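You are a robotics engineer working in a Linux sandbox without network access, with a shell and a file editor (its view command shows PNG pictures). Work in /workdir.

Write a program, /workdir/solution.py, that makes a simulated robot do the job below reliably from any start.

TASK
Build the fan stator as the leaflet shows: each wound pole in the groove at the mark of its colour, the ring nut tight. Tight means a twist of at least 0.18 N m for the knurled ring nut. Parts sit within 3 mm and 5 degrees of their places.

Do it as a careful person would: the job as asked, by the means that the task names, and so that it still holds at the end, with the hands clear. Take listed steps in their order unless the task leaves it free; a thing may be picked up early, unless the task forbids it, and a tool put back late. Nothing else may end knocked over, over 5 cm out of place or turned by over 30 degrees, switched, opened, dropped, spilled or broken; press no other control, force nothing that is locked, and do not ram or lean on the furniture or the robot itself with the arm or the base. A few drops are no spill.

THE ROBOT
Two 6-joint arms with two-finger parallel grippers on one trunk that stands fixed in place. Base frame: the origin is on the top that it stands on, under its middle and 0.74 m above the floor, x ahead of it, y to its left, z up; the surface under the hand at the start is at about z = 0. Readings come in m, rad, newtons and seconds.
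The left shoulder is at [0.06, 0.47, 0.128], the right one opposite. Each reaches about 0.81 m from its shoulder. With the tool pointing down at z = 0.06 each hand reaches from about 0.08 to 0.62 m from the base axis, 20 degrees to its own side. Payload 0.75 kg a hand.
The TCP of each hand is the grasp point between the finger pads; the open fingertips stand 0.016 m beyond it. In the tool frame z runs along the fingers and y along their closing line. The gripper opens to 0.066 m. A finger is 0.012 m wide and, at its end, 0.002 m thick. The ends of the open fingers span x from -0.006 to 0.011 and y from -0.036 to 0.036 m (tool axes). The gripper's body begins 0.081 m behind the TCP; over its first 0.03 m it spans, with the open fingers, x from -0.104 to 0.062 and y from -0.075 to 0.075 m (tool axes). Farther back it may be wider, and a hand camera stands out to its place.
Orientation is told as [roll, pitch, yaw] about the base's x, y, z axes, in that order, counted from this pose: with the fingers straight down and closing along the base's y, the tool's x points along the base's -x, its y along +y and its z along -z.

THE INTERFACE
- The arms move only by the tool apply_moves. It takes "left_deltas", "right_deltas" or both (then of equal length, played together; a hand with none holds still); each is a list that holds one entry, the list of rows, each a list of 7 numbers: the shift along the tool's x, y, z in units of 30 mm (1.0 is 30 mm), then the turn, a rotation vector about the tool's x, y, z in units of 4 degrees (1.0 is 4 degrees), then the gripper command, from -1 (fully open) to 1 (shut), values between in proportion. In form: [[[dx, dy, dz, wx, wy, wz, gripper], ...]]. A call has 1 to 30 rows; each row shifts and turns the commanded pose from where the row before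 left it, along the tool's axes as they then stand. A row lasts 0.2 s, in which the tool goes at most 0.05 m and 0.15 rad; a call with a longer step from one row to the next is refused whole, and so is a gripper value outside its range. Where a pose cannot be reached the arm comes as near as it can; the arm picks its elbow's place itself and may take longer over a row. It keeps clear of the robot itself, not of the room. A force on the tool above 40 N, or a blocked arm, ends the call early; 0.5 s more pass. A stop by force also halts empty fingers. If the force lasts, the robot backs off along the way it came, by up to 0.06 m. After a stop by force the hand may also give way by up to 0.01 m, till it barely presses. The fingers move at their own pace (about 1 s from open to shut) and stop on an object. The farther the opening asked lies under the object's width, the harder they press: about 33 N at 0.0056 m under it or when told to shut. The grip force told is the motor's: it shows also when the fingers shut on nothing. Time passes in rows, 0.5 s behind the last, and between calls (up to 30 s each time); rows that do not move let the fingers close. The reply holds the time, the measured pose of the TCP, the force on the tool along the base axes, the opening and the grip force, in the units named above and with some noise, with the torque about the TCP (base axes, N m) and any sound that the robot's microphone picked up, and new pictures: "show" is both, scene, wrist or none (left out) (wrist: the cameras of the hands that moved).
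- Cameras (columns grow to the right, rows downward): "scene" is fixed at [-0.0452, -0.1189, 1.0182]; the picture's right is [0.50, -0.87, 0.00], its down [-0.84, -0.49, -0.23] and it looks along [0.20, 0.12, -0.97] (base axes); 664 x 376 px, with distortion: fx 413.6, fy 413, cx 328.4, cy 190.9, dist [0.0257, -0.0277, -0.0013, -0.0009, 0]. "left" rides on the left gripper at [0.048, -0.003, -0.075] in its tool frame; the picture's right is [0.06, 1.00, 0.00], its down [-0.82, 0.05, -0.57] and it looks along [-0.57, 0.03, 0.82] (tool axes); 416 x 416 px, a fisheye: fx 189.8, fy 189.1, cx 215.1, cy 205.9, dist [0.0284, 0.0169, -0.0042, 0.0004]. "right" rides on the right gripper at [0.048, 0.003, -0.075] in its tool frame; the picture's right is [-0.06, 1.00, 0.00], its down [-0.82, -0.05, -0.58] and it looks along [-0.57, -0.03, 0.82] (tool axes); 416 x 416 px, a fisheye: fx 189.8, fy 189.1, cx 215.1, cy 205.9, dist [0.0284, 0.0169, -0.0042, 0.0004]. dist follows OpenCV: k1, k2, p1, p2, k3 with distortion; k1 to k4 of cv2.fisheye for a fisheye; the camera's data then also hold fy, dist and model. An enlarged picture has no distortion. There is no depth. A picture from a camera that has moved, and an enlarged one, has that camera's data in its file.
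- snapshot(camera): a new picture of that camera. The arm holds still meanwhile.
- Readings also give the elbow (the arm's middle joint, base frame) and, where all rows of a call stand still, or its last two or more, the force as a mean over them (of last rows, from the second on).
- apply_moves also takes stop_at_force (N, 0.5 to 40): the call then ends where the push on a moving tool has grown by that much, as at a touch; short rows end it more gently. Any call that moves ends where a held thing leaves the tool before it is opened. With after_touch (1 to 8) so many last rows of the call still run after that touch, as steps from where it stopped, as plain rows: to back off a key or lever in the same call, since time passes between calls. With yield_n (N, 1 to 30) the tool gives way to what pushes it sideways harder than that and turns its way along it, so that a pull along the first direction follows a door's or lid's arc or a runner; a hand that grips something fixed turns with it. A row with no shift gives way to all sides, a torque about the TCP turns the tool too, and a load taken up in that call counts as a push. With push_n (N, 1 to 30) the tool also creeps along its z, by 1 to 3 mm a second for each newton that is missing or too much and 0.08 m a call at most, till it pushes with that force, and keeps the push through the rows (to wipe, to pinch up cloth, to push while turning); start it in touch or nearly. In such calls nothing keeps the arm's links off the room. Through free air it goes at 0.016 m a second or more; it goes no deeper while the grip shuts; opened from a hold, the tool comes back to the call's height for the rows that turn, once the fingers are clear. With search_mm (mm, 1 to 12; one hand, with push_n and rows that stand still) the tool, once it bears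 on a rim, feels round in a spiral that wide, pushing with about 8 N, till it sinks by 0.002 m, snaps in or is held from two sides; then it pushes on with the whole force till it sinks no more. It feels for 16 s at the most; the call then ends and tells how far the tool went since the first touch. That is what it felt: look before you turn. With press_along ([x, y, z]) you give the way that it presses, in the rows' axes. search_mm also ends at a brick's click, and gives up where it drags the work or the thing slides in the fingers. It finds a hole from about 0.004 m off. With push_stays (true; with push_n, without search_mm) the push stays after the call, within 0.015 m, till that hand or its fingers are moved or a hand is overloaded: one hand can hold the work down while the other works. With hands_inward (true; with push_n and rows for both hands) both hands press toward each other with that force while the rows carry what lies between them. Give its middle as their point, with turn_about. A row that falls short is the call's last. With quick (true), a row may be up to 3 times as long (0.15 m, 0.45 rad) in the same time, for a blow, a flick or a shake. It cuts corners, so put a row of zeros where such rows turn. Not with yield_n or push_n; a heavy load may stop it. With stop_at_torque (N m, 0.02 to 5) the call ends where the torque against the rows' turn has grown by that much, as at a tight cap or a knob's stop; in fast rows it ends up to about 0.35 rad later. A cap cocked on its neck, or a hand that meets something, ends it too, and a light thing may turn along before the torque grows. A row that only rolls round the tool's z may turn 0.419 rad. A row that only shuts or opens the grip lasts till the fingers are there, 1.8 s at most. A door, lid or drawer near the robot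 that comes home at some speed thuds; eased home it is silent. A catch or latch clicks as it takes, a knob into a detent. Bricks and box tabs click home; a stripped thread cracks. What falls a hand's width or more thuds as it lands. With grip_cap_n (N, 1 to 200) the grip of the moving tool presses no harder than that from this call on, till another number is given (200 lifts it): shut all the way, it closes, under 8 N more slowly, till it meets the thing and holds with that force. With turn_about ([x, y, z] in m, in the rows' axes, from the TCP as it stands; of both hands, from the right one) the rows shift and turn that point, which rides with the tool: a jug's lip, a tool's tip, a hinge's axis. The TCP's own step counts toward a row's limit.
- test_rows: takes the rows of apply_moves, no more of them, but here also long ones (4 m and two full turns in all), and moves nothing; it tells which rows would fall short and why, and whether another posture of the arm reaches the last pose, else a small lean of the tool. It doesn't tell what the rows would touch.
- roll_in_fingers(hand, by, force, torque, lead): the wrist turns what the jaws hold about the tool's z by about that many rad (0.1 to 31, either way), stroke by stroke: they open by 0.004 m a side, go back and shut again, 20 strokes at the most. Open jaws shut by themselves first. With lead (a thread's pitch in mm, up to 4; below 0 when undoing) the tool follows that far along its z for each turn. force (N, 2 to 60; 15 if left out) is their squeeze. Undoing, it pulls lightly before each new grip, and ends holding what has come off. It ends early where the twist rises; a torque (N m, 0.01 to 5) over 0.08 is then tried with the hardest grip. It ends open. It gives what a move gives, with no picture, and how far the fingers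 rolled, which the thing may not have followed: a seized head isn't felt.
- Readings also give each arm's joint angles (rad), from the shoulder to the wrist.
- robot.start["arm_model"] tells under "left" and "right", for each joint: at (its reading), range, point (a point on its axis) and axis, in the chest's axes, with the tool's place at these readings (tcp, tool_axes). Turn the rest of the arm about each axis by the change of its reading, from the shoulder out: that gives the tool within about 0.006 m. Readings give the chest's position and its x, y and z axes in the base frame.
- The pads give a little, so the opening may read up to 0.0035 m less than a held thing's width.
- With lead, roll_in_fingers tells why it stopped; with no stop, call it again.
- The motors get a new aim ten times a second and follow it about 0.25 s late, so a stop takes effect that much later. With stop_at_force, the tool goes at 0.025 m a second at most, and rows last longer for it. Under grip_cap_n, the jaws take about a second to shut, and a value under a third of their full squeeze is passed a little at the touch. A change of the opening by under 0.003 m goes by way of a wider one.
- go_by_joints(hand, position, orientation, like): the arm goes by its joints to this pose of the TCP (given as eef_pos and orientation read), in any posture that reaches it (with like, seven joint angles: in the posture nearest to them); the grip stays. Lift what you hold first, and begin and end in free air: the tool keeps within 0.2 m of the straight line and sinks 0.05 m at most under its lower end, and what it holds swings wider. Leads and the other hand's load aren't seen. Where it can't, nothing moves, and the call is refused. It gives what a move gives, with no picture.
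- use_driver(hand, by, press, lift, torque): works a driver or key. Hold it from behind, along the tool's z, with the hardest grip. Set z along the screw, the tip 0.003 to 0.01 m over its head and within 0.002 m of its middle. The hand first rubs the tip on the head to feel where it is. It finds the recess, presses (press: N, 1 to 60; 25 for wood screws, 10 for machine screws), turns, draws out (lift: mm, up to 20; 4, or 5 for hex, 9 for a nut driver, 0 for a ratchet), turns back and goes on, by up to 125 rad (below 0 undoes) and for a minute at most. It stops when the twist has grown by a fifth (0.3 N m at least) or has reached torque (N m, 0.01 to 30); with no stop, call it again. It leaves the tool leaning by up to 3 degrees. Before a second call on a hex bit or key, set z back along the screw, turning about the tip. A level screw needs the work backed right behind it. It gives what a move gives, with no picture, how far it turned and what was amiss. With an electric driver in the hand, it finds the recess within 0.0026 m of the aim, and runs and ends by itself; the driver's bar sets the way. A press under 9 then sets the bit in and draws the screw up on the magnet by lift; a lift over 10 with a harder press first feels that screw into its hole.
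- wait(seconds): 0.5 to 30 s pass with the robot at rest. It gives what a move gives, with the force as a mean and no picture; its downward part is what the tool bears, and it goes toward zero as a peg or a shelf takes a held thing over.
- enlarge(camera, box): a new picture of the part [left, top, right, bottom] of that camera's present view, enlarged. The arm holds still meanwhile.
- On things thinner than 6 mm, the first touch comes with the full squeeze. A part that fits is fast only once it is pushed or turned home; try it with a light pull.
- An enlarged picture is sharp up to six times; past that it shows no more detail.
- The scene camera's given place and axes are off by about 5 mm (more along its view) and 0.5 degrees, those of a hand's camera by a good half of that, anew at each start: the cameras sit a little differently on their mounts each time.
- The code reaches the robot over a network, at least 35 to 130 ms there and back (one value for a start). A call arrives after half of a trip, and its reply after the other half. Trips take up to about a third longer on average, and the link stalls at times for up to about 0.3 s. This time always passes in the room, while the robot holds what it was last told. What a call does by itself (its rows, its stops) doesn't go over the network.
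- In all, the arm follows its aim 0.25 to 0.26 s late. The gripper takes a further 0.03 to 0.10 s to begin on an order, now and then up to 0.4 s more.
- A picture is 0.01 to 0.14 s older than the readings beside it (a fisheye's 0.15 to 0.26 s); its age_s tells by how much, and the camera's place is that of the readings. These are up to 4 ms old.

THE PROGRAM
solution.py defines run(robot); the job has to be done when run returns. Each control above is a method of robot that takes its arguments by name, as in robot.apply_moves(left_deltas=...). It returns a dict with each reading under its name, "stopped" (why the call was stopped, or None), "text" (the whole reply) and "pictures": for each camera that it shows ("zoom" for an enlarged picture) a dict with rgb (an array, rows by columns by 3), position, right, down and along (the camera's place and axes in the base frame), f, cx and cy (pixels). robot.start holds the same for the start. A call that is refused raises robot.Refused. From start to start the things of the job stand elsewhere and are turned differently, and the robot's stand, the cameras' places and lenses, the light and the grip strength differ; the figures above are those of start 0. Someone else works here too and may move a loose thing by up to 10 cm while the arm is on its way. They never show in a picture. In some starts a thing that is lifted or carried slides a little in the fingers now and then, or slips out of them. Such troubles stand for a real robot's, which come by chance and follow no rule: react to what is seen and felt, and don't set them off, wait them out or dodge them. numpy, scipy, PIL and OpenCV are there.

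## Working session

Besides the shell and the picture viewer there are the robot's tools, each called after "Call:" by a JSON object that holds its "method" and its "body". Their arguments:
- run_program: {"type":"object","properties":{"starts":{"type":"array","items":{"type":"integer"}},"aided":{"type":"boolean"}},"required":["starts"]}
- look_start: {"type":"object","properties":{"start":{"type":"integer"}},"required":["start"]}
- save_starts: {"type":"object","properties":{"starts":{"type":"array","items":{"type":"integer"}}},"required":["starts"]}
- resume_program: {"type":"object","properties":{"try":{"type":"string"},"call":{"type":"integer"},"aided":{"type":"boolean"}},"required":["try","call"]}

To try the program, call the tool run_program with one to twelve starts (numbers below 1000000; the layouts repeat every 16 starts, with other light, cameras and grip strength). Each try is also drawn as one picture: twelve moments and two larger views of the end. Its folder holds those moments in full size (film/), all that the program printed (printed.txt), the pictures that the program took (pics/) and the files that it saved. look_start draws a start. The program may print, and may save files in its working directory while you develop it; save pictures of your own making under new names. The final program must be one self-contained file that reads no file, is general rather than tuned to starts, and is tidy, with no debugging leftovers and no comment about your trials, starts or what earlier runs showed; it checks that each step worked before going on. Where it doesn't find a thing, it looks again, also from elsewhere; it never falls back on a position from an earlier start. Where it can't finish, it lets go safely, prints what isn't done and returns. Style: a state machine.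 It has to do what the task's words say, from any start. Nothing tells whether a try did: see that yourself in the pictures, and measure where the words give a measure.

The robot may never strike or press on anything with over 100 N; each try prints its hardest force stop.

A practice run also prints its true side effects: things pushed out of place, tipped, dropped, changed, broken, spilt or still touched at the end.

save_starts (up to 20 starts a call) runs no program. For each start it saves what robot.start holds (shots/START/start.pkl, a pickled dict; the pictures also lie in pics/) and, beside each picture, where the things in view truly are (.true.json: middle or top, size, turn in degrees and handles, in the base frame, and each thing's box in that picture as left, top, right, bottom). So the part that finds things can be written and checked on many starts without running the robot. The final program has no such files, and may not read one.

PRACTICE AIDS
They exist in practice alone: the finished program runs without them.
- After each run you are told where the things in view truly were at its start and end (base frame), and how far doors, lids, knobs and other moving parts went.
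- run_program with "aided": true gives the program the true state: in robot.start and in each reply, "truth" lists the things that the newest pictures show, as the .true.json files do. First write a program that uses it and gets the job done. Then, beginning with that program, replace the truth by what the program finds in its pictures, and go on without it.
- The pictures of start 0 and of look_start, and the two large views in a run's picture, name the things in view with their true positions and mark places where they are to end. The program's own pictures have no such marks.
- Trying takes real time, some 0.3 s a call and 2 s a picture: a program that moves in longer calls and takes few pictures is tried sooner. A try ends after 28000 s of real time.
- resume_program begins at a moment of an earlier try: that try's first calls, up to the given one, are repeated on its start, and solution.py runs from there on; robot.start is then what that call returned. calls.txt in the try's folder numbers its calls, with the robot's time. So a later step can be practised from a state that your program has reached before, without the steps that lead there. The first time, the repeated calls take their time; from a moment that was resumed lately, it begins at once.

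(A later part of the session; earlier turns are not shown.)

Call:
{"method": "run_program", "body": {"starts": [5,6,1,8,11,12], "aided": true}}

```text
start 5: the program ran to its end; ended at 897 s after 633 calls; force stops 0; side effects: none; picture: runs/027_start5/film.png
truly, at the start (base frame, m): red wound pole middle [0.296, 0.339, 0.031], turned -87.0 degrees; yellow wound pole middle [0.252, 0.421, 0.031], turned -170.0 degrees; blue wound pole middle [0.099, -0.153, 0.023], turned 31.0 degrees; red wound pole middle [0.123, 0.179, 0.023], turned -46.0 degrees; yellow wound pole middle [0.125, -0.265, 0.023], turned 151.0 degrees; blue wound pole middle [0.355, 0.451, 0.012], turned -174.0 degrees; red wound pole middle [0.151, -0.013, 0.023], turned 110.0 degrees; yellow wound pole middle [0.309, 0.248, 0.031], turned 173.0 degrees; blue wound pole middle [0.237, 0.327, 0.031], turned 171.0 degrees; connection ring middle [0.256, -0.029, 0.013], turned -75.0 degrees; knurled ring nut middle [0.287, -0.186, 0.015], turned -1.0 degrees; ring board middle [0.264, -0.128, 0.004], turned -86.0 degrees; stator hub stand middle [0.27, 0.09, 0.034], turned -90.0 degrees; pole board middle [0.276, 0.32, 0.004], turned -100.0 degrees; stator leaflet middle [0.53, 0.076, 0.133], turned -81.0 degrees
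truly, at the end (base frame, m): red wound pole middle [0.289, 0.128, 0.041], turned 60.0 degrees; yellow wound pole middle [0.262, 0.133, 0.041], turned 100.0 degrees; blue wound pole middle [0.263, 0.055, 0.041], turned -99.0 degrees; red wound pole middle [0.229, 0.093, 0.041], turned -176.0 degrees; yellow wound pole middle [0.239, 0.068, 0.041], turned -137.0 degrees; blue wound pole middle [0.238, 0.119, 0.041], turned 140.0 degrees; red wound pole middle [0.289, 0.06, 0.041], turned -59.0 degrees; yellow wound pole middle [0.306, 0.08, 0.041], turned -20.0 degrees; blue wound pole middle [0.306, 0.107, 0.041], turned 18.0 degrees; connection ring middle [0.269, 0.094, 0.048], turned -105.0 degrees; knurled ring nut middle [0.269, 0.094, 0.059], turned -142.0 degrees; pole board middle [0.276, 0.32, 0.004], turned -100.0 degrees; flux tin middle [0.59, -0.49, 0.018], turned -78.0 degrees; ring board middle [0.264, -0.127, 0.004], turned -85.0 degrees; grease tin middle [0.66, -0.41, 0.03], turned -78.0 degrees; stator hub stand middle [0.269, 0.094, 0.034], turned -90.0 degrees
An arm was held up: stopped in row 9 (left hand): the held thing left the tool; the commanded pose is now the measured one
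The connection ring has slipped out of the fingers.
An arm was held up: stopped in row 9 (right hand): the held thing left the tool; the commanded pose is now the measured one
The connection ring has slipped out of the fingers.
The stator is built and the ring nut is tight.

start 6: the program ran to its end; ended at 1099 s after 829 calls; force stops 0; side effects: none; picture: runs/027_start6/film.png
truly, at the start (base frame, m): red wound pole middle [0.348, 0.205, 0.031], turned 26.0 degrees; yellow wound pole middle [0.231, 0.294, 0.031], turned 125.0 degrees; blue wound pole middle [0.276, -0.26, 0.031], turned 74.0 degrees; red wound pole middle [0.161, 0.085, 0.023], turned -86.0 degrees; yellow wound pole middle [0.163, -0.271, 0.023], turned -85.0 degrees; blue wound pole middle [0.406, 0.267, 0.023], turned 24.0 degrees; red wound pole middle [0.215, -0.138, 0.031], turned 171.0 degrees; yellow wound pole middle [0.292, 0.109, 0.031], turned -51.0 degrees; blue wound pole middle [0.231, 0.205, 0.031], turned -179.0 degrees; connection ring middle [0.317, -0.149, 0.013], turned -144.0 degrees; knurled ring nut middle [0.355, -0.255, 0.015], turned 41.0 degrees; stator hub stand middle [0.27, -0.01, 0.034], turned -90.0 degrees; stator leaflet middle [0.5, -0.01, 0.133], turned -90.0 degrees; ring board middle [0.281, -0.222, 0.004], turned -75.0 degrees; pole board middle [0.27, 0.205, 0.004], turned -90.0 degrees
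truly, at the end (base frame, m): red wound pole middle [0.29, 0.033, 0.041], turned 57.0 degrees; yellow wound pole middle [0.264, 0.039, 0.041], turned 97.0 degrees; blue wound pole middle [0.239, 0.025, 0.041], turned 140.0 degrees; red wound pole middle [0.23, -0.001, 0.041], turned -179.0 degrees; yellow wound pole middle [0.308, -0.013, 0.041], turned -18.0 degrees; blue wound pole middle [0.263, -0.04, 0.041], turned -99.0 degrees; red wound pole middle [0.29, -0.035, 0.041], turned -58.0 degrees; yellow wound pole middle [0.24, -0.026, 0.041], turned -139.0 degrees; blue wound pole middle [0.307, 0.013, 0.041], turned 20.0 degrees; connection ring middle [0.27, 0.0, 0.048], turned 20.0 degrees; knurled ring nut middle [0.269, 0.0, 0.06], turned -125.0 degrees; ring board middle [0.281, -0.223, 0.004], turned -75.0 degrees; pole board middle [0.27, 0.205, 0.004], turned -90.0 degrees; flux tin middle [0.59, -0.59, 0.018], turned -78.0 degrees; varnish tin middle [0.64, 0.52, 0.06], turned -78.0 degrees; grease tin middle [0.66, -0.51, 0.03], turned -78.0 degrees
An arm was held up: stopped in row 1 (left hand): the held thing left the tool; the commanded pose is now the measured one
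The blue pole has slipped out of the fingers.
An arm was held up: stopped in row 8 (right hand): the held thing left the tool; the commanded pose is now the measured one
The ring nut has slipped out of the fingers.
The ring nut has not caught the thread.
The ring nut has not caught the thread.
The ring nut has not caught the thread.
The ring nut has not caught the thread.
The ring nut has not caught the thread.
Not done, because a ring nut could not be found. Still to fit: ring nut - the nut is not tight.

start 1: the program ran to its end; ended at 1077 s after 713 calls; force stops 0; side effects: none; picture: runs/027_start1/film.png
truly, at the start (base frame, m): red wound pole middle [0.338, 0.292, 0.025], turned -178.0 degrees; yellow wound pole middle [0.186, 0.365, 0.031], turned -89.0 degrees; blue wound pole middle [0.091, -0.156, 0.023], turned 48.0 degrees; red wound pole middle [0.142, 0.129, 0.019], turned -19.0 degrees; yellow wound pole middle [0.164, -0.342, 0.023], turned 75.0 degrees; blue wound pole middle [0.361, 0.4, 0.023], turned 140.0 degrees; red wound pole middle [0.138, -0.043, 0.012], turned 15.0 degrees; yellow wound pole middle [0.316, 0.222, 0.031], turned 80.0 degrees; blue wound pole middle [0.222, 0.262, 0.031], turned 109.0 degrees; connection ring middle [0.278, -0.14, 0.013], turned -7.0 degrees; knurled ring nut middle [0.276, -0.207, 0.015], turned -166.0 degrees; stator leaflet middle [0.474, 0.031, 0.133], turned -83.0 degrees; stator hub stand middle [0.22, 0.04, 0.034], turned -90.0 degrees; ring board middle [0.22, -0.175, 0.004], turned -90.0 degrees; pole board middle [0.233, 0.266, 0.004], turned -91.0 degrees; grease tin middle [0.61, -0.46, 0.03], turned -78.0 degrees
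truly, at the end (base frame, m): red wound pole middle [0.24, 0.074, 0.041], turned 60.0 degrees; yellow wound pole middle [0.19, 0.014, 0.041], turned -139.0 degrees; blue wound pole middle [0.213, 0.0, 0.041], turned -100.0 degrees; red wound pole middle [0.181, 0.039, 0.041], turned -180.0 degrees; yellow wound pole middle [0.258, 0.026, 0.041], turned -20.0 degrees; blue wound pole middle [0.258, 0.053, 0.041], turned 20.0 degrees; red wound pole middle [0.24, 0.006, 0.041], turned -60.0 degrees; yellow wound pole middle [0.213, 0.078, 0.041], turned 100.0 degrees; blue wound pole middle [0.19, 0.065, 0.041], turned 141.0 degrees; connection ring middle [0.22, 0.039, 0.048], turned -98.0 degrees; knurled ring nut middle [0.22, 0.04, 0.061], turned 26.0 degrees; pole board middle [0.233, 0.266, 0.004], turned -91.0 degrees; flux tin middle [0.54, -0.54, 0.018], turned -78.0 degrees; grease tin middle [0.61, -0.46, 0.03], turned -78.0 degrees; varnish tin middle [0.59, 0.57, 0.06], turned -78.0 degrees; ring board middle [0.22, -0.175, 0.004], turned -90.0 degrees
The ring nut has not caught the thread.
An arm was held up: stopped in row 6 (left hand): the held thing left the tool; the commanded pose is now the measured one
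The ring nut has slipped out of the fingers.
An arm was held up: stopped in row 7 (right hand): the arm was blocked (upper arm on something outside); the commanded pose is now the measured one
Not done, because a ring nut could not be found. Still to fit: ring nut - the nut is not tight.

start 8: the program ran to its end; ended at 443 s after 322 calls; force stops 0; side effects: none; picture: runs/027_start8/film.png
truly, at the start (base frame, m): red wound pole middle [0.272, 0.265, 0.031], turned -175.0 degrees; yellow wound pole middle [-0.016, 0.282, 0.023], turned 72.0 degrees; blue wound pole middle [0.153, -0.16, 0.031], turned 34.0 degrees; red wound pole middle [0.112, 0.193, 0.019], turned -56.0 degrees; yellow wound pole middle [0.219, -0.313, 0.023], turned -30.0 degrees; blue wound pole middle [0.23, 0.353, 0.031], turned 77.0 degrees; red wound pole middle [0.203, -0.072, 0.031], turned -9.0 degrees; yellow wound pole middle [0.262, 0.167, 0.031], turned 105.0 degrees; blue wound pole middle [0.21, 0.253, 0.031], turned -90.0 degrees; connection ring middle [0.275, -0.107, 0.013], turned 1.0 degrees; knurled ring nut middle [0.263, -0.175, 0.015], turned 13.0 degrees; stator leaflet middle [0.469, 0.048, 0.133], turned -97.0 degrees; ring board middle [0.231, -0.158, 0.004], turned -88.0 degrees; stator hub stand middle [0.22, 0.04, 0.034], turned -90.0 degrees; pole board middle [0.228, 0.258, 0.004], turned -81.0 degrees; grease tin middle [0.61, -0.46, 0.03], turned -78.0 degrees
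truly, at the end (base frame, m): red wound pole middle [0.24, 0.074, 0.041], turned 60.0 degrees; yellow wound pole middle [-0.015, 0.275, 0.023], turned 71.0 degrees; blue wound pole middle [0.153, -0.16, 0.031], turned 34.0 degrees; red wound pole middle [0.181, 0.039, 0.041], turned -179.0 degrees; yellow wound pole middle [0.257, 0.027, 0.041], turned -20.0 degrees; blue wound pole middle [0.23, 0.353, 0.031], turned 77.0 degrees; red wound pole middle [0.24, 0.006, 0.041], turned -60.0 degrees; yellow wound pole middle [0.19, 0.014, 0.041], turned -139.0 degrees; blue wound pole middle [0.21, 0.253, 0.031], turned -90.0 degrees; connection ring middle [0.275, -0.107, 0.013], turned 1.0 degrees; knurled ring nut middle [0.263, -0.175, 0.015], turned 13.0 degrees; pole board middle [0.228, 0.258, 0.004], turned -81.0 degrees; flux tin middle [0.54, -0.54, 0.018], turned -78.0 degrees; grease tin middle [0.61, -0.46, 0.03], turned -78.0 degrees; ring board middle [0.231, -0.158, 0.004], turned -88.0 degrees; stator hub stand middle [0.22, 0.04, 0.034], turned -90.0 degrees
Not done, because the yellow pole could not be put down. Still to fit: yellow pole, blue pole, blue pole, blue pole, connection ring, ring nut - the nut is not tight.

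start 11: the program ran to its end; ended at 398 s after 288 calls; force stops 0; side effects: none; picture: runs/027_start11/film.png
truly, at the start (base frame, m): red wound pole middle [0.303, 0.258, 0.031], turned -78.0 degrees; yellow wound pole middle [0.149, 0.341, 0.031], turned -2.0 degrees; blue wound pole middle [0.162, -0.176, 0.031], turned -174.0 degrees; red wound pole middle [0.22, 0.136, 0.013], turned -131.0 degrees; yellow wound pole middle [0.004, -0.178, 0.023], turned 112.0 degrees; blue wound pole middle [0.268, 0.332, 0.031], turned -172.0 degrees; red wound pole middle [0.04, -0.109, 0.023], turned 63.0 degrees; yellow wound pole middle [0.275, 0.175, 0.031], turned 56.0 degrees; blue wound pole middle [0.222, 0.277, 0.031], turned 1.0 degrees; connection ring middle [0.285, -0.118, 0.013], turned 73.0 degrees; knurled ring nut middle [0.219, -0.331, 0.007], turned 90.0 degrees; stator leaflet middle [0.443, 0.02, 0.133], turned -91.0 degrees; stator hub stand middle [0.22, 0.04, 0.034], turned -90.0 degrees; ring board middle [0.226, -0.165, 0.004], turned -89.0 degrees; pole board middle [0.23, 0.262, 0.004], turned -84.0 degrees; grease tin middle [0.61, -0.46, 0.03], turned -78.0 degrees
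truly, at the end (base frame, m): red wound pole middle [0.24, 0.074, 0.041], turned 60.0 degrees; yellow wound pole middle [0.154, 0.336, 0.031], turned -1.0 degrees; blue wound pole middle [0.162, -0.176, 0.031], turned -174.0 degrees; red wound pole middle [0.24, 0.005, 0.041], turned -60.0 degrees; yellow wound pole middle [0.19, 0.015, 0.041], turned -140.0 degrees; blue wound pole middle [0.268, 0.332, 0.031], turned -172.0 degrees; red wound pole middle [0.18, 0.04, 0.041], turned 180.0 degrees; yellow wound pole middle [0.275, 0.175, 0.031], turned 56.0 degrees; blue wound pole middle [0.222, 0.277, 0.031], turned 1.0 degrees; connection ring middle [0.285, -0.118, 0.013], turned 73.0 degrees; knurled ring nut middle [0.219, -0.331, 0.007], turned 90.0 degrees; pole board middle [0.23, 0.262, 0.004], turned -84.0 degrees; flux tin middle [0.54, -0.54, 0.018], turned -78.0 degrees; varnish tin middle [0.59, 0.57, 0.06], turned -78.0 degrees; grease tin middle [0.61, -0.46, 0.03], turned -78.0 degrees; ring board middle [0.226, -0.165, 0.004], turned -89.0 degrees
Not done, because the yellow pole could not be put down. Still to fit: yellow pole, yellow pole, blue pole, blue pole, blue pole, connection ring, ring nut - the nut is not tight.

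start 12: the program ran to its end; ended at 796 s after 587 calls; force stops 0; side effects: none; picture: runs/027_start12/film.png
truly, at the start (base frame, m): red wound pole middle [0.292, 0.216, 0.031], turned -49.0 degrees; yellow wound pole middle [0.048, 0.176, 0.023], turned 39.0 degrees; blue wound pole middle [0.224, -0.191, 0.031], turned -162.0 degrees; red wound pole middle [0.138, 0.149, 0.023], turned -125.0 degrees; yellow wound pole middle [0.361, -0.352, 0.023], turned 131.0 degrees; blue wound pole middle [0.331, 0.29, 0.031], turned -31.0 degrees; red wound pole middle [0.111, -0.111, 0.023], turned -30.0 degrees; yellow wound pole middle [0.289, 0.106, 0.031], turned 76.0 degrees; blue wound pole middle [0.129, 0.214, 0.023], turned 0.0 degrees; connection ring middle [0.33, -0.148, 0.013], turned -65.0 degrees; knurled ring nut middle [0.314, -0.234, 0.015], turned 130.0 degrees; stator leaflet middle [0.526, 0.008, 0.133], turned -101.0 degrees; stator hub stand middle [0.27, -0.01, 0.034], turned -90.0 degrees; pole board middle [0.27, 0.205, 0.004], turned -90.0 degrees; ring board middle [0.271, -0.207, 0.004], turned -88.0 degrees
truly, at the end (base frame, m): red wound pole middle [0.29, 0.024, 0.041], turned 59.0 degrees; yellow wound pole middle [0.048, 0.176, 0.023], turned 39.0 degrees; blue wound pole middle [0.224, -0.191, 0.031], turned -162.0 degrees; red wound pole middle [0.066, 0.045, 0.012], turned 150.0 degrees; yellow wound pole middle [0.361, -0.352, 0.023], turned 131.0 degrees; blue wound pole middle [0.331, 0.29, 0.031], turned -31.0 degrees; red wound pole middle [0.289, -0.045, 0.041], turned -60.0 degrees; yellow wound pole middle [0.289, 0.106, 0.031], turned 76.0 degrees; blue wound pole middle [0.129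, 0.214, 0.023], turned 0.0 degrees; connection ring middle [0.33, -0.148, 0.013], turned -65.0 degrees; knurled ring nut middle [0.314, -0.234, 0.015], turned 130.0 degrees; pole board middle [0.27, 0.205, 0.004], turned -90.0 degrees; ring board middle [0.271, -0.207, 0.004], turned -88.0 degrees; flux tin middle [0.59, -0.59, 0.018], turned -78.0 degrees; varnish tin middle [0.64, 0.52, 0.06], turned -78.0 degrees; grease tin middle [0.66, -0.51, 0.03], turned -78.0 degrees
An arm was held up: stopped in row 9 (left hand): the held thing left the tool; the commanded pose is now the measured one
The red pole has slipped out of the fingers.
Not done, because the red pole could not be put down. Still to fit: red pole, yellow pole, yellow pole, yellow pole, blue pole, blue pole, blue pole, connection ring, ring nut - the nut is not tight.
```

```bash
cd /workdir; grep -n "" runs/027_start5/log.txt | awk '/PLAN.*connection ring/{f=1} f' | grep -v "track hub" | cut -c1-200 | tail -130
```

```text
423:[463 t669]   load connection ring True [0.50 0.48] [271.9 91.5 113.2] up [-0.01 0.01 1.00] true-err [2 1 0] tilt 1 hold [0.1 1.4 0.9] [-0.01 0.00 -1.00] 
424:[463 t669] STATE align real 655
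426:[466 t671]   load connection ring True [0.51 0.50] [272.0 92.8 81.9] up [-0.01 0.01 1.00] true-err [2 1 -0] tilt 1 hold [0.0 1.4 0.9] [-0.01 0.00 -1.00] 
427:[466 t671]   MISFIT 1.7 34.2 0.6 [-0.8 1.5] [0.3 0.5 -0.1]
429:[471 t679]   load connection ring True [0.55 0.48] [272.1 90.9 85.0] up [-0.00 0.00 1.00] true-err [2 2 0] tilt 1 hold [0.0 1.4 0.9] [-0.01 0.00 -1.00] 
430:[471 t679]   MISFIT 0.7 37.0 0.3 [0.6 -0.4] [0.1 0.2 0.1]
431:[471 t679] STATE lower real 664
432:[473 t683]   play left {'push_n': 3.5} [] tool [272.2 91.8 61.9] op 0.0528 T -0.02
434:[476 t684]   load connection ring True [0.52 0.50] [272.6 91.3 65.9] up [0.01 0.01 1.00] true-err [2 1 -0] tilt 1 hold [0.0 1.4 0.8] [-0.00 0.00 -1.00] 
435:[476 t684]   MISFIT 1.1 18.0 0.6 [1.0 0.3] [0.4 -0.4 0.6]
437:[479 t686]   load connection ring True [0.49 0.52] [272.7 91.1 57.1] up [0.02 0.01 1.00] true-err [2 1 0] tilt 1 hold [0.0 1.4 0.8] [-0.00 0.01 -1.00] 
438:[479 t686]   MISFIT 1.1 9.5 0.9 [1.1 0.2] [0.2 -0.9 0.6]
440:[482 t687]   load connection ring True [0.53 0.49] [272.4 90.9 55.5] up [0.02 0.01 1.00] true-err [1 1 1] tilt 1 hold [0.0 1.4 0.8] [-0.00 0.01 -1.00] 
441:[482 t687]   MISFIT 0.9 8.3 0.9 [0.9 0.1] [0.3 -0.9 0.5]
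442:[482 t687] STATE release real 675
444:[487 t692]   track connection ring True 0.51 [272.7 91.0 47.7] up [-0.00 0.01 1.00] true-err [2 1 -0] tilt 0
445:[487 t692]   MISFIT 0.9 -0.9 0.4 [0.9 0.0] [0.4 0.1 -0.0]
446:[487 t692] STATE choose real 679
447:[487 t692]   PLAN ('1.8', 'right', 'ring nut', [292 -186 11], 'up', [-0.0 0.0 1.0], 'z', [0.0 0.0 -1.0], 'y', [0 1 0], [-3 1 4], 'op 42', ('stand', [221 -59 15], [0.0 0.0 1.0])) cpu 2.1
448:[487 t692] STATE approach real 681
449:[490 t702]   examine right ring nut OK 0.46 [288 -185 11] ('up', [0.00 0.05 1.00], 'low', [4.0]) true-err [1 1 -4] tilt 0 cpu 0.9
450:[491 t702] STATE grasp real 687
451:[493 t705]   track ring nut True 0.45 [288.3 -186.0 12.0] up [-0.00 -0.00 1.00] true-err [1 -0 -3] tilt 0
452:[494 t707]   close_in err [-0.7 0.0 0.5] [-0.2 -0.0 -0.0]
453:[495 t708]   play right {'grip_cap_n': 200} [] tool [286.3 -184.7 8.3] op 0.0268 T 0.03
454:[497 t710]   load ring nut True [0.47 0.46] [287.8 -185.5 71.4] up [0.00 -0.01 1.00] true-err [2 -0 -2] tilt 0 hold [-2.3 1.0 2.4] [-0.00 0.00 -1.00] 
455:[497 t710] STATE set_down real 691
456:[497 t710]   route right 2 cpu 0.0
457:[499 t713]   load ring nut True [0.50 0.48] [220.9 -58.2 76.1] up [0.01 -0.00 1.00] true-err [1 1 -1] tilt 0 hold [-2.3 1.0 2.4] [-0.00 0.00 -1.00] 
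458:[502 t718]   play right {'push_n': 3} [] tool [217.5 -59.6 8.9] op 0.0268 T 0.01
459:[507 t723]   examine right ring nut OK 0.54 [220 -58 13] ('up', [0.01 0.00 1.00], 'low', [6.8]) true-err [1 1 -2] tilt 0 cpu 1.0
460:[508 t723] STATE choose real 702
461:[508 t723]   PLAN ('0.6', 'left', 'ring nut', [220 -58 13], 'up', [0.0 0.0 1.0], 'z', [0.0 0.0 -1.0], 'y', [0 -1 0], [3 1 4], 'op 42', 'seat') cpu 0.2
462:[508 t723] STATE approach real 702
463:[511 t731]   examine left ring nut OK 0.48 [219 -60 11] ('up', [-0.00 0.02 1.00], 'low', [4.2]) true-err [0 -1 -4] tilt 0 cpu 1.0
464:[512 t731] STATE grasp real 708
465:[514 t734]   track ring nut True 0.39 [221.4 -58.1 12.5] up [0.02 0.02 1.00] true-err [2 1 -2] tilt 0
466:[517 t739]   close_in err [2.9 -0.2 1.3] [0.1 0.7 -0.1]
467:[518 t740]   play left {'grip_cap_n': 200} [] tool [222.5 -52.5 8.2] op 0.0268 T -0.02
468:[520 t742]   load ring nut True [0.45 0.53] [220.5 -58.8 69.2] up [-0.00 0.03 1.00] true-err [3 1 -2] tilt 1 hold [5.7 2.2 1.5] [0.03 0.01 -1.00] 
469:[520 t742] STATE carry real 713
470:[520 t742]   route left 2 cpu 0.1
472:[523 t748]   load ring nut True [0.43 0.49] [272.7 91.8 132.5] up [-0.00 0.00 1.00] true-err [1 2 -0] tilt 0 hold [5.4 2.3 1.6] [0.03 0.00 -1.00] 
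473:[523 t748] STATE align real 719
475:[526 t751]   load ring nut True [0.40 0.42] [271.3 90.1 87.4] up [-0.00 0.00 1.00] true-err [1 1 0] tilt 0 hold [5.4 2.3 1.6] [0.03 0.00 -1.00] 
476:[526 t751]   MISFIT 0.8 28.1 0.3 [0.2 0.8] [0.2 -0.2 0.5]
477:[526 t751] STATE lower real 722
478:[528 t755]   play left {'push_n': 3.5} [] tool [271.5 85.3 64.3] op 0.0264 T 0.01
480:[531 t756]   load ring nut True [0.39 0.38] [270.8 91.3 69.3] up [-0.01 0.01 1.00] true-err [1 1 -1] tilt 0 hold [5.5 2.3 1.6] [0.03 0.00 -1.00] 
481:[531 t756]   MISFIT 0.3 10.1 0.5 [-0.2 -0.2] [0.4 0.3 0.3]
482:[531 t756] STATE start_nut real 727
483:[532 t758]   play left {'grip_cap_n': 12} [] tool [271.9 85.3 64.5] op 0.0268 T -0.01
484:[533 t762]   play left {'push_n': 3} [] tool [277.2 86.7 62.4] op 0.0268 T 0.06
485:[535 t764] STATE screw real 733
487:[538 t767]   track ring nut True 0.35 [270.8 91.4 68.3] up [0.02 -0.00 1.00] true-err [1 1 -1] tilt 0
488:[538 t767]   MISFIT 0.4 9.0 1.7 [-0.3 0.2] [-0.1 -1.7 6.9]
489:[540 t770]   close_in err [0.7 -0.4 -0.1] [0.1 -0.1 0.2]
490:[541 t772]   play left {'grip_cap_n': 10} [] tool [271.1 86.8 64.4] op 0.0272 T 0.0
491:[542 t776]   play left {'stop_at_torque': 0.12} [] tool [274.3 88.8 63.4] op 0.0272 T 0.05
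492:[542 t776] STATE screw real 743
494:[546 t781]   track ring nut True 0.37 [270.8 91.3 66.6] up [0.03 -0.00 1.00] true-err [1 1 -0] tilt 0
495:[546 t781]   MISFIT 0.3 7.3 1.7 [-0.3 -0.0] [0.1 -1.7 7.1]
496:[547 t782]   close_in err [0.5 -0.1 0.9] [0.2 0.0 -0.0]
497:[548 t784]   play left {'grip_cap_n': 10} [] tool [271.2 87.6 61.7] op 0.0272 T -0.02
498:[549 t789]   play left {'stop_at_torque': 0.12} [] tool [273.5 89.2 61.4] op 0.0272 T 0.02
499:[549 t789] STATE screw real 752
501:[553 t793]   track ring nut True 0.37 [270.8 91.0 65.6] up [0.03 -0.00 1.00] true-err [1 1 -0] tilt 0
502:[553 t793]   MISFIT 0.3 6.2 1.8 [0.2 -0.2] [-0.1 -1.8 2.2]
503:[555 t796]   close_in err [-0.3 -0.4 0.4] [0.1 -0.3 -0.2]
504:[556 t798]   play left {'grip_cap_n': 10} [] tool [271.4 86.6 63.0] op 0.0272 T 0.0
505:[557 t802]   play left {'stop_at_torque': 0.12} [] tool [274.7 88.6 63.5] op 0.0272 T 0.02
506:[557 t802] STATE screw real 761
508:[561 t807]   track ring nut True 0.40 [270.9 91.4 63.7] up [0.03 -0.00 1.00] true-err [1 1 -0] tilt 0
509:[561 t807]   MISFIT 0.2 4.1 1.7 [-0.1 -0.1] [-0.1 -1.7 1.6]
510:[562 t808]   close_in err [0.4 -0.3 -0.4] [0.2 -0.0 -0.5]
511:[563 t810]   play left {'grip_cap_n': 10} [] tool [271.2 88.9 56.6] op 0.0272 T 0.04
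512:[564 t814]   play left {'stop_at_torque': 0.12} [] tool [273.7 89.6 55.3] op 0.0272 T 0.02
513:[564 t814] STATE screw real 771
515:[568 t819]   track ring nut True 0.39 [270.9 91.5 62.2] up [0.02 -0.01 1.00] true-err [1 2 -1] tilt 0
516:[568 t819]   MISFIT 0.5 3.2 1.5 [-0.3 0.4] [-1.1 -1.1 -0.5]
517:[569 t821]   close_in err [-0.9 -1.0 0.8] [0.2 -0.1 -0.5]
518:[570 t823]   play left {'grip_cap_n': 10} [] tool [271.2 87.9 58.2] op 0.0276 T -0.03
519:[571 t827]   play left {'stop_at_torque': 0.12} [] tool [273.2 89.4 59.1] op 0.0272 T 0.04
520:[571 t827] STATE screw real 784
522:[575 t832]   track ring nut True 0.39 [270.5 90.9 62.0] up [0.02 0.00 1.00] true-err [1 1 1] tilt 0
523:[575 t832]   MISFIT 0.3 2.6 1.2 [0.0 -0.3] [0.3 -1.2 -3.2]
524:[577 t834]   close_in err [-2.0 -0.8 1.2] [0.0 -0.5 -0.7]
525:[578 t836]   play left {'grip_cap_n': 10} [] tool [271.0 90.0 55.7] op 0.0272 T 0.02
526:[579 t841]   play left {'stop_at_torque': 0.12} [] tool [273.5 89.4 54.6] op 0.0272 T 0.05
527:[579 t841] STATE screw real 796
529:[583 t846]   track ring nut True 0.34 [270.8 90.7 61.3] up [0.00 -0.01 1.00] true-err [1 1 1] tilt 0
530:[583 t846]   MISFIT 0.5 2.1 0.4 [0.4 -0.4] [-0.3 -0.2 -2.2]
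531:[584 t848]   close_in err [1.4 -0.1 0.3] [0.2 0.2 -0.8]
532:[585 t849]   play left {'grip_cap_n': 10} [] tool [271.7 84.8 57.9] op 0.0272 T 0.04
533:[586 t851]   play left {'stop_at_torque': 0.12} ['stopped in row 6 (left hand): the torque grew by the amount asked; the commanded pose is now the measured one'] tool [256.7 87.3 58.4] op 0.0208 T
534:[587 t852] STATE tighten real 806
535:[588 t854]   play left {'grip_cap_n': 200} ['stopped in row 1 (left hand): the held thing left the tool; the commanded pose is now the measured one'] tool [250.7 85.5 59.0] op 0.0 T -0.05
536:[589 t855] STATE screw real 808
538:[593 t858]   track ring nut True 0.60 [269.4 95.1 59.3] up [0.01 -0.02 1.00] true-err [0 1 -1] tilt 0
539:[593 t858]   MISFIT 0.9 -0.3 1.4 [0.3 -0.8] [-1.2 -0.7 -1.3]
540:[595 t861]   close_in err [-1.4 -0.2 1.0] [0.0 -0.2 -0.0]
541:[596 t863]   play left {'grip_cap_n': 10} [] tool [269.5 94.3 56.0] op 0.0272 T -0.01
542:[597 t866]   play left {'stop_at_torque': 0.12} ['stopped in row 7 (left hand): the torque grew by the amount asked; the commanded pose is now the measured one'] tool [266.0 95.1 56.3] op 0.0272 T
543:[598 t867] STATE tighten real 822
544:[599 t867]   play left {'grip_cap_n': 200} [] tool [266.0 95.0 56.3] op 0.0264 T 0.02
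545:[619 t888] STATE inspect real 848
547:[622 t891]   track red pole True 0.37 [289.7 129.9 39.9] up [0.01 -0.00 1.00] true-err [1 2 -1] tilt 0
548:[622 t891]   MISFIT 1.4 -0.7 2.5 [-0.4 -1.2] [-0.6 -1.1 -2.2]
549:[623 t891]   track red pole True 0.36 [230.1 94.3 40.4] up [0.01 -0.00 1.00] true-err [1 1 -1] tilt 0
550:[623 t891]   MISFIT 0.1 -0.5 1.8 [0.3 0.1] [-0.3 0.1 1.8]
551:[624 t891]   track yellow pole True 0.39 [307.2 81.7 40.8] up [0.01 0.01 1.00] true-err [1 2 -0] tilt 0
552:[624 t891]   MISFIT 1.5 0.3 2.5 [0.6 -1.5] [0.9 -1.1 -2.1]
553:[625 t891]   track yellow pole True 0.47 [263.1 134.2 40.6] up [0.01 -0.01 1.00] true-err [1 1 -0] tilt 0
554:[625 t891]   MISFIT 1.6 0.1 2.4 [-1.0 -0.9] [-1.2 -0.3 -2.1]
555:[626 t891]   track blue pole True 0.40 [239.4 120.4 40.4] up [0.02 0.00 1.00] true-err [1 1 -1] tilt 0
556:[626 t891]   MISFIT 0.9 -0.5 1.6 [-0.5 0.2] [-0.3 -0.5 -1.5]
557:[627 t891]   track blue pole True 0.36 [307.1 108.3 40.4] up [0.01 0.01 1.00] true-err [1 1 -1] tilt 0
558:[627 t891]   MISFIT 1.8 -0.1 3.8 [-0.2 -1.7] [0.2 -1.4 -3.5]
559:[628 t891]   track red pole True 0.38 [290.2 61.2 40.4] up [0.01 0.00 1.00] true-err [1 1 -1] tilt 0
560:[628 t891]   MISFIT 1.2 -0.2 1.7 [1.2 -0.9] [0.7 -0.9 -1.2]
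561:[629 t891]   track yellow pole True 0.41 [239.9 68.7 40.4] up [0.01 -0.01 1.00] true-err [1 1 -1] tilt 0
562:[629 t891]   MISFIT 0.9 -0.6 1.2 [1.3 0.1] [-0.1 -0.2 1.2]
563:[630 t891]   track blue pole True 0.39 [263.9 56.4 40.1] up [0.01 -0.00 1.00] true-err [1 1 -1] tilt 0
564:[630 t891]   MISFIT 0.5 -0.6 0.8 [0.9 -0.2] [0.4 -0.3 -0.6]
565:[631 t891]   track ring nut True 0.81 [269.9 95.3 57.6] up [-0.01 -0.00 1.00] true-err [1 1 -1] tilt 0
566:[631 t891]   MISFIT 1.0 -1.9 0.5 [0.7 -0.8] [0.5 0.1 1.3]
567:[632 t891]   track connection ring True 0.61 [270.5 94.8 49.0] up [0.03 -0.01 1.00] true-err [2 1 1] tilt 0
568:[632 t891]   MISFIT 1.7 1.0 2.4 [1.3 -1.1] [-0.3 -2.4 0.0]
569:[633 t897] PRINT The stator is built and the ring nut is tight.
570:[633 t897] END real 861
```

```bash
cd /workdir; grep -n "" runs/027_start6/log.txt | awk '/PLAN.*ring nut/{f=1} f' | grep -v "track hub\|STATE\|close_in\|route" | cut -c1-190 | head -110
```

```text
455:[503 t661]   PLAN ('0.6', 'right', 'ring nut', [357 -254 11], 'up', [0.0 0.0 1.0], 'z', [0.0 0.0 -1.0], 'y', [-0 -1 0], [3 -0 4], 'op 42', 'seat') cpu 0.1
457:[505 t664]   examine right ring nut OK 0.58 [357 -256 13] ('up', [0.00 -0.02 1.00], 'low', [5.8]) true-err [2 -1 -2] tilt 0 cpu 1.0
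459:[508 t667]   track ring nut True 0.42 [356.8 -255.0 11.6] up [0.00 -0.01 1.00] true-err [2 -0 -3] tilt 0
461:[511 t671]   play right {'grip_cap_n': 200} [] tool [359.9 -251.5 9.2] op 0.0266 T 0.01
462:[513 t673]   load ring nut True [0.58 0.59] [360.3 -252.7 73.6] up [-0.00 0.00 1.00] true-err [2 0 -0] tilt 0 hold [2.3 0.0 2.1] [0.01 -0.00 -1.00] 
464:[514 t676]   play right {} ['stopped in row 8 (right hand): the held thing left the tool; the commanded pose is now the measured one'] tool [299.9 -35.6 112.3] op 0.0 T -0.02
465:[515 t676] PRINT An arm was held up: stopped in row 8 (right hand): the held thing left the tool; the commanded pose is now the measured one
469:[515 t676] PRINT The ring nut has slipped out of the fingers.
470:[519 t679]   examine right ring nut OK 0.60 [370 -156 6] ('up', [-0.02 0.01 1.00], 'low', [-0.7]) true-err [4 0 -1] tilt 180 cpu 1.0
472:[519 t679]   PLAN ('1.3', 'right', 'ring nut', [370 -156 6], 'up', [-0.0 0.0 1.0], 'z', [0.0 0.0 -1.0], 'y', [-0 -1 0], [3 -0 7], 'op 42', 'seat') cpu 0.4
474:[521 t683]   examine right ring nut OK 0.56 [370 -158 3] ('up', [0.01 0.01 1.00], 'low', [-3.4]) true-err [4 -2 -4] tilt 180 cpu 1.1
476:[524 t686]   track ring nut True 0.50 [369.7 -155.9 3.8] up [0.02 0.00 1.00] true-err [4 0 -3] tilt 180
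478:[526 t689]   play right {'grip_cap_n': 200} [] tool [373.8 -155.1 2.7] op 0.027 T 0.02
479:[528 t691]   load ring nut True [0.45 0.52] [370.1 -153.2 63.7] up [-0.00 0.01 1.00] true-err [3 1 -1] tilt 180 hold [4.1 -0.0 3.9] [0.02 -0.01 -1.00] 
482:[531 t693]   load ring nut True [0.51 0.50] [275.6 -7.7 134.1] up [-0.01 -0.00 1.00] true-err [5 1 -2] tilt 180 hold [4.0 -0.0 3.9] [0.02 -0.01 -1.00] 
485:[534 t696]   load ring nut True [0.43 0.43] [271.7 -4.9 87.9] up [-0.00 -0.00 1.00] true-err [5 2 -1] tilt 180 hold [4.0 -0.0 3.9] [0.02 -0.01 -1.00] 
486:[534 t696]   MISFIT 4.6 29.7 0.1 [-0.4 4.6] [-0.1 -0.1 0.3]
488:[539 t703]   load ring nut True [0.46 0.41] [274.8 -8.5 86.3] up [-0.01 -0.00 1.00] true-err [5 1 -2] tilt 180 hold [4.0 -0.0 3.9] [0.02 -0.01 -1.00] 
489:[539 t703]   MISFIT 0.6 27.4 0.2 [-0.6 0.1] [-0.2 0.1 -0.2]
491:[541 t706]   play right {'push_n': 3.5} [] tool [277.2 -6.1 55.9] op 0.027 T 0.0
493:[544 t707]   load ring nut True [0.32 0.45] [273.7 -8.7 57.6] up [0.01 -0.00 1.00] true-err [4 1 -2] tilt 180 hold [4.0 -0.4 4.0] [-0.00 -0.01 -1.00] 
494:[544 t707]   MISFIT 1.3 -1.1 0.9 [-1.3 -0.0] [0.1 -0.9 5.3]
496:[545 t709]   play right {'grip_cap_n': 12} [] tool [277.0 -6.2 55.2] op 0.0274 T 0.0
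497:[546 t713]   play right {'push_n': 3} [] tool [275.4 -5.8 53.4] op 0.0274 T 0.11
500:[551 t719]   track ring nut True 0.47 [274.6 -8.9 57.3] up [-0.00 -0.01 1.00] true-err [5 2 -3] tilt 180
501:[551 t719]   MISFIT 1.2 -1.4 0.5 [-0.9 0.8] [-0.2 -0.5 44.1]
503:[553 t722]   play right {'grip_cap_n': 10} [] tool [276.6 -5.5 55.5] op 0.027 T 0.02
504:[554 t725]   play right {'stop_at_torque': 0.12} [] tool [272.3 -7.1 55.4] op 0.027 T 0.02
507:[558 t729]   track ring nut True 0.45 [274.4 -7.8 58.2] up [0.00 -0.03 1.00] true-err [4 1 -2] tilt 180
508:[558 t729]   MISFIT 0.1 -0.3 2.0 [-0.1 0.1] [-1.0 -1.8 50.7]
510:[560 t732]   play right {'grip_cap_n': 10} [] tool [277.1 -5.4 55.9] op 0.027 T 0.02
511:[561 t736]   play right {'stop_at_torque': 0.12} [] tool [272.4 -6.9 56.0] op 0.027 T -0.02
514:[565 t740]   track ring nut True 0.32 [276.7 -6.8 62.1] up [0.02 -0.10 0.99] true-err [7 3 2] tilt 180
515:[565 t740]   MISFIT 2.7 3.8 6.3 [2.0 -1.8] [-4.5 -4.6 46.6]
516:[565 t740] PRINT The ring nut has not caught the thread.
517:[568 t744]   examine right ring nut OK 0.36 [273 -10 61] ('up', [-0.36 -0.29 0.89], 'low', [49.1]) true-err [3 0 1] tilt 180 cpu 0.7
518:[569 t744]   track ring nut True 0.32 [276.2 -7.4 62.1] up [-0.00 -0.15 0.99] true-err [6 3 2] tilt 180
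520:[570 t744]   PLAN ('0.0', 'left', 'ring nut', [276 -7 62], 'up', [-0.0 -0.1 1.0], 'z', [0.0 0.0 -1.0], 'y', [-1 -0 0], [1 -3 4], 'op 42', 'seat') cpu 0.2
522:[573 t752]   examine left ring nut OK 0.46 [276 -8 64] ('up', [0.08 0.10 0.99], 'low', [55.6]) true-err [6 2 4] tilt 180 cpu 0.8
523:[574 t752]   track ring nut True 0.32 [276.7 -7.3 65.3] up [-0.05 -0.13 0.99] true-err [7 3 5] tilt 180
525:[577 t755]   track ring nut True 0.37 [276.2 -6.8 62.6] up [-0.03 -0.13 0.99] true-err [6 3 3] tilt 180
527:[581 t760]   play left {'grip_cap_n': 200} [] tool [279.0 -4.8 56.4] op 0.0266 T 0.0
528:[583 t762]   load ring nut True [0.25 0.42] [274.2 -9.2 113.6] up [-0.00 -0.00 1.00] true-err [4 2 -0] tilt 179 hold [1.0 -5.4 3.2] [-0.02 -0.13 -0.99] 
531:[587 t770]   load ring nut True [0.41 0.51] [275.7 -6.8 126.1] up [0.00 -0.01 1.00] true-err [5 2 0] tilt 179 hold [0.9 -5.4 3.2] [-0.02 -0.13 -0.99] 
534:[590 t772]   load ring nut True [0.47 0.43] [277.0 -8.8 87.6] up [0.00 -0.02 1.00] true-err [6 2 -0] tilt 179 hold [0.9 -5.4 3.2] [-0.02 -0.13 -0.99] 
535:[590 t772]   MISFIT 2.1 27.9 0.6 [1.7 -1.2] [-0.6 -0.1 0.5]
537:[595 t779]   load ring nut True [0.43 0.48] [275.6 -6.8 85.8] up [-0.00 -0.00 1.00] true-err [6 3 -1] tilt 179 hold [0.9 -5.4 3.3] [-0.02 -0.13 -0.99] 
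538:[595 t779]   MISFIT 1.1 25.8 0.3 [0.0 1.1] [-0.3 0.2 0.0]
540:[597 t783]   play left {'push_n': 3.5} [] tool [274.8 -12.6 57.5] op 0.0266 T 0.0
542:[600 t784]   load ring nut True [0.43 0.35] [275.2 -6.7 59.6] up [0.00 -0.00 1.00] true-err [5 2 -0] tilt 179 hold [0.9 -5.5 3.3] [-0.02 -0.13 -0.99] 
543:[600 t784]   MISFIT 0.7 -0.3 0.3 [-0.2 0.7] [-0.1 0.3 0.2]
545:[601 t785]   play left {'grip_cap_n': 12} [] tool [275.0 -12.2 56.6] op 0.027 T -0.02
546:[602 t789]   play left {'push_n': 3} [] tool [278.4 -10.5 56.0] op 0.027 T 0.07
549:[607 t794]   track ring nut True 0.42 [275.1 -7.7 60.1] up [-0.03 -0.03 1.00] true-err [5 2 0] tilt 180
550:[607 t794]   MISFIT 0.5 0.3 2.3 [-0.4 0.1] [-1.5 1.8 -21.3]
552:[611 t801]   play left {'grip_cap_n': 10} [] tool [274.9 -9.7 61.2] op 0.0274 T -0.02
553:[612 t804]   play left {'stop_at_torque': 0.12} [] tool [277.1 -6.9 61.3] op 0.0274 T 0.0
556:[616 t808]   track ring nut True 0.32 [275.7 -11.2 65.8] up [-0.08 -0.09 0.99] true-err [7 -1 6] tilt 180
557:[616 t808]   MISFIT 4.3 5.8 6.8 [-3.3 -2.8] [-4.5 5.1 -12.1]
558:[616 t808] PRINT The ring nut has not caught the thread.
559:[619 t812]   examine left ring nut OK 0.45 [274 -7 63] ('up', [-0.06 0.44 0.90], 'low', [50.6]) true-err [5 3 3] tilt 180 cpu 1.0
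560:[620 t812]   track ring nut True 0.33 [274.7 -10.2 64.8] up [-0.08 -0.12 0.99] true-err [6 -0 5] tilt 180
562:[621 t812]   PLAN ('0.0', 'left', 'ring nut', [275 -10 65], 'up', [-0.1 -0.1 1.0], 'z', [0.0 0.0 -1.0], 'y', [1 -1 0], [2 3 4], 'op 42', 'seat') cpu 0.2
564:[623 t819]   examine left ring nut OK 0.41 [275 -8 60] ('up', [0.01 0.02 1.00], 'low', [52.8]) true-err [6 2 -0] tilt 180 cpu 1.1
565:[624 t819]   track ring nut True 0.28 [275.1 -8.1 61.6] up [0.01 -0.06 1.00] true-err [6 2 2] tilt 180
567:[627 t822]   track ring nut True 0.26 [274.8 -8.5 59.6] up [-0.00 0.02 1.00] true-err [6 2 -0] tilt 180
569:[630 t827]   play left {'grip_cap_n': 200} [] tool [272.8 -4.9 58.4] op 0.0266 T -0.02
570:[632 t829]   load ring nut True [0.48 0.50] [274.2 -7.3 117.7] up [0.00 0.02 1.00] true-err [5 1 -0] tilt 179 hold [2.0 4.1 5.3] [-0.01 0.01 -1.00] 
573:[635 t834]   load ring nut True [0.50 0.45] [273.1 -5.1 127.0] up [-0.01 -0.00 1.00] true-err [5 2 -1] tilt 179 hold [1.9 4.1 5.4] [-0.01 0.01 -1.00] 
576:[638 t837]   load ring nut True [0.43 0.44] [275.2 -7.4 88.3] up [-0.00 -0.00 1.00] true-err [5 3 0] tilt 179 hold [2.0 4.1 5.3] [-0.01 0.01 -1.00] 
577:[638 t837]   MISFIT 0.9 28.2 0.2 [-0.1 -0.9] [0.2 0.1 0.4]
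579:[640 t841]   play left {'push_n': 3.5} [] tool [275.3 -11.5 60.6] op 0.0266 T 0.0
581:[643 t842]   load ring nut True [0.39 0.45] [275.0 -7.0 61.6] up [-0.00 -0.00 1.00] true-err [5 3 -0] tilt 179 hold [1.9 4.1 5.3] [-0.01 0.01 -1.00] 
582:[643 t842]   MISFIT 1.3 1.6 0.1 [0.0 -1.3] [0.0 0.1 0.0]
584:[644 t843]   play left {'grip_cap_n': 12} [] tool [275.2 -11.6 59.3] op 0.027 T 0.01
585:[645 t848]   play left {'push_n': 3} [] tool [278.1 -10.9 54.6] op 0.027 T 0.03
588:[650 t853]   track ring nut True 0.43 [274.8 -7.1 58.9] up [-0.01 -0.01 1.00] true-err [6 3 -1] tilt 180
589:[650 t853]   MISFIT 0.7 -1.1 1.1 [0.5 0.5] [0.2 1.6 -167.1]
591:[653 t858]   play left {'grip_cap_n': 10} [] tool [275.3 -9.8 60.4] op 0.027 T -0.05
592:[654 t861]   play left {'stop_at_torque': 0.12} [] tool [277.8 -6.9 60.9] op 0.027 T -0.01
595:[658 t865]   track ring nut True 0.32 [275.9 -5.3 59.3] up [-0.12 0.01 0.99] true-err [6 5 -1] tilt 180
596:[658 t865]   MISFIT 3.5 -0.6 7.0 [3.1 1.5] [10.3 0.4 -166.9]
597:[658 t865] PRINT The ring nut has not caught the thread.
598:[661 t869]   examine left ring nut OK 0.41 [275 -7 57] ('up', [-0.02 0.03 1.00], 'low', [50.4]) true-err [5 3 -3] tilt 180 cpu 0.8
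599:[662 t869]   track ring nut True 0.55 [275.4 -6.9 56.9] up [0.01 -0.00 1.00] true-err [5 3 -3] tilt 180
601:[663 t869]   PLAN ('1.0', 'left', 'ring nut', [275 -7 57], 'up', [0.0 -0.0 1.0], 'z', [0.0 0.0 -1.0], 'y', [-0 -1 0], [3 -0 7], 'op 42', 'seat') cpu 0.3
603:[665 t872]   examine left ring nut OK 0.53 [275 -7 57] ('up', [0.01 -0.02 1.00], 'low', [50.7]) true-err [5 3 -3] tilt 180 cpu 0.9
604:[666 t872]   track ring nut True 0.36 [275.6 -8.8 61.2] up [0.05 0.06 1.00] true-err [6 1 1] tilt 180
606:[669 t874]   track ring nut True 0.34 [275.8 -8.1 60.7] up [0.07 0.01 1.00] true-err [6 2 1] tilt 180
608:[673 t880]   play left {'grip_cap_n': 200} [] tool [274.6 -11.8 65.4] op 0.0263 T -0.01
609:[675 t882]   load ring nut True [0.52 0.53] [275.3 -8.8 118.1] up [0.03 0.02 1.00] true-err [5 2 0] tilt 180 hold [3.7 0.1 12.0] [0.05 -0.01 -1.00] 
612:[678 t883]   load ring nut True [0.34 0.43] [276.7 -6.9 137.3] up [-0.02 -0.01 1.00] true-err [5 2 -1] tilt 178 hold [4.1 0.4 13.1] [0.08 0.01 -1.00] 
615:[681 t886]   load ring nut True [0.38 0.39] [275.5 -7.7 87.8] up [0.00 -0.00 1.00] true-err [5 2 -0] tilt 179 hold [4.1 0.4 13.0] [0.08 0.01 -1.00] 
616:[681 t886]   MISFIT 0.5 27.8 0.1 [-0.5 0.1] [-0.0 -0.1 0.7]
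618:[683 t890]   play left {'push_n': 3.5} [] tool [275.1 -11.2 68.5] op 0.0263 T 0.01
620:[686 t890]   load ring nut True [0.36 0.40] [274.7 -7.1 61.8] up [0.00 -0.00 1.00] true-err [6 3 -0] tilt 179 hold [4.1 0.4 13.1] [0.08 0.00 -1.00] 
621:[686 t890]   MISFIT 1.1 1.9 0.4 [-0.8 -0.8] [0.0 -0.4 0.2]
623:[687 t892]   play left {'grip_cap_n': 12} [] tool [275.0 -11.1 68.5] op 0.0266 T 0.0
624:[688 t895]   play left {'push_n': 3} ['stopped in row 13 (left hand): the held thing left the tool; the commanded pose is now the measured one'] tool [274.6 -5.0 68.3] op 0.0067 T -0.04
627:[694 t900]   track ring nut False 0.21 [274.5 -9.4 62.5] up [-0.17 -0.02 0.99] true-err [4 1 2] tilt 180
628:[694 t900]   MISFIT 3.4 2.7 9.6 [-3.3 0.1] [-3.2 9.1 15.7]
629:[694 t900] PRINT The ring nut has not caught the thread.
630:[697 t904]   examine left ring nut OK 0.41 [276 -7 58] ('up', [0.04 0.04 1.00], 'low', [50.9]) true-err [5 3 -2] tilt 180 cpu 0.7
631:[698 t904]   track ring nut True 0.37 [276.1 -9.2 62.4] up [-0.09 -0.12 0.99] true-err [5 1 2] tilt 180
633:[699 t904]   PLAN ('0.2', 'right', 'ring nut', [276 -9 62], 'up', [-0.1 -0.1 1.0], 'z', [0.0 0.0 -1.0], 'y', [-1 1 0], [-2 -3 4], 'op 42', 'seat') cpu 0.2
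635:[702 t912]   examine right ring nut OK 0.36 [273 -6 66] ('up', [-0.06 -0.14 0.99], 'low', [57.2]) true-err [2 4 6] tilt 180 cpu 1.0
636:[703 t912]   track ring nut True 0.40 [276.2 -9.7 59.3] up [-0.13 -0.14 0.98] true-err [5 0 -1] tilt 180
638:[706 t915]   track ring nut False 0.24 [276.2 -9.7 59.3] up [-0.13 -0.14 0.98] true-err [5 0 -1] tilt 180
640:[707 t916]   PLAN ('1.0', 'right', 'ring nut', [276 -10 59], 'up', [-0.1 -0.1 1.0], 'z', [0.0 0.0 -1.0], 'y', [-1 1 0], [-2 -3 4], 'op 42', 'seat') cpu 0.3
642:[709 t918]   examine right ring nut OK 0.54 [275 -8 57] ('up', [-0.03 -0.04 1.00], 'low', [50.0]) true-err [4 2 -3] tilt 180 cpu 0.8
```

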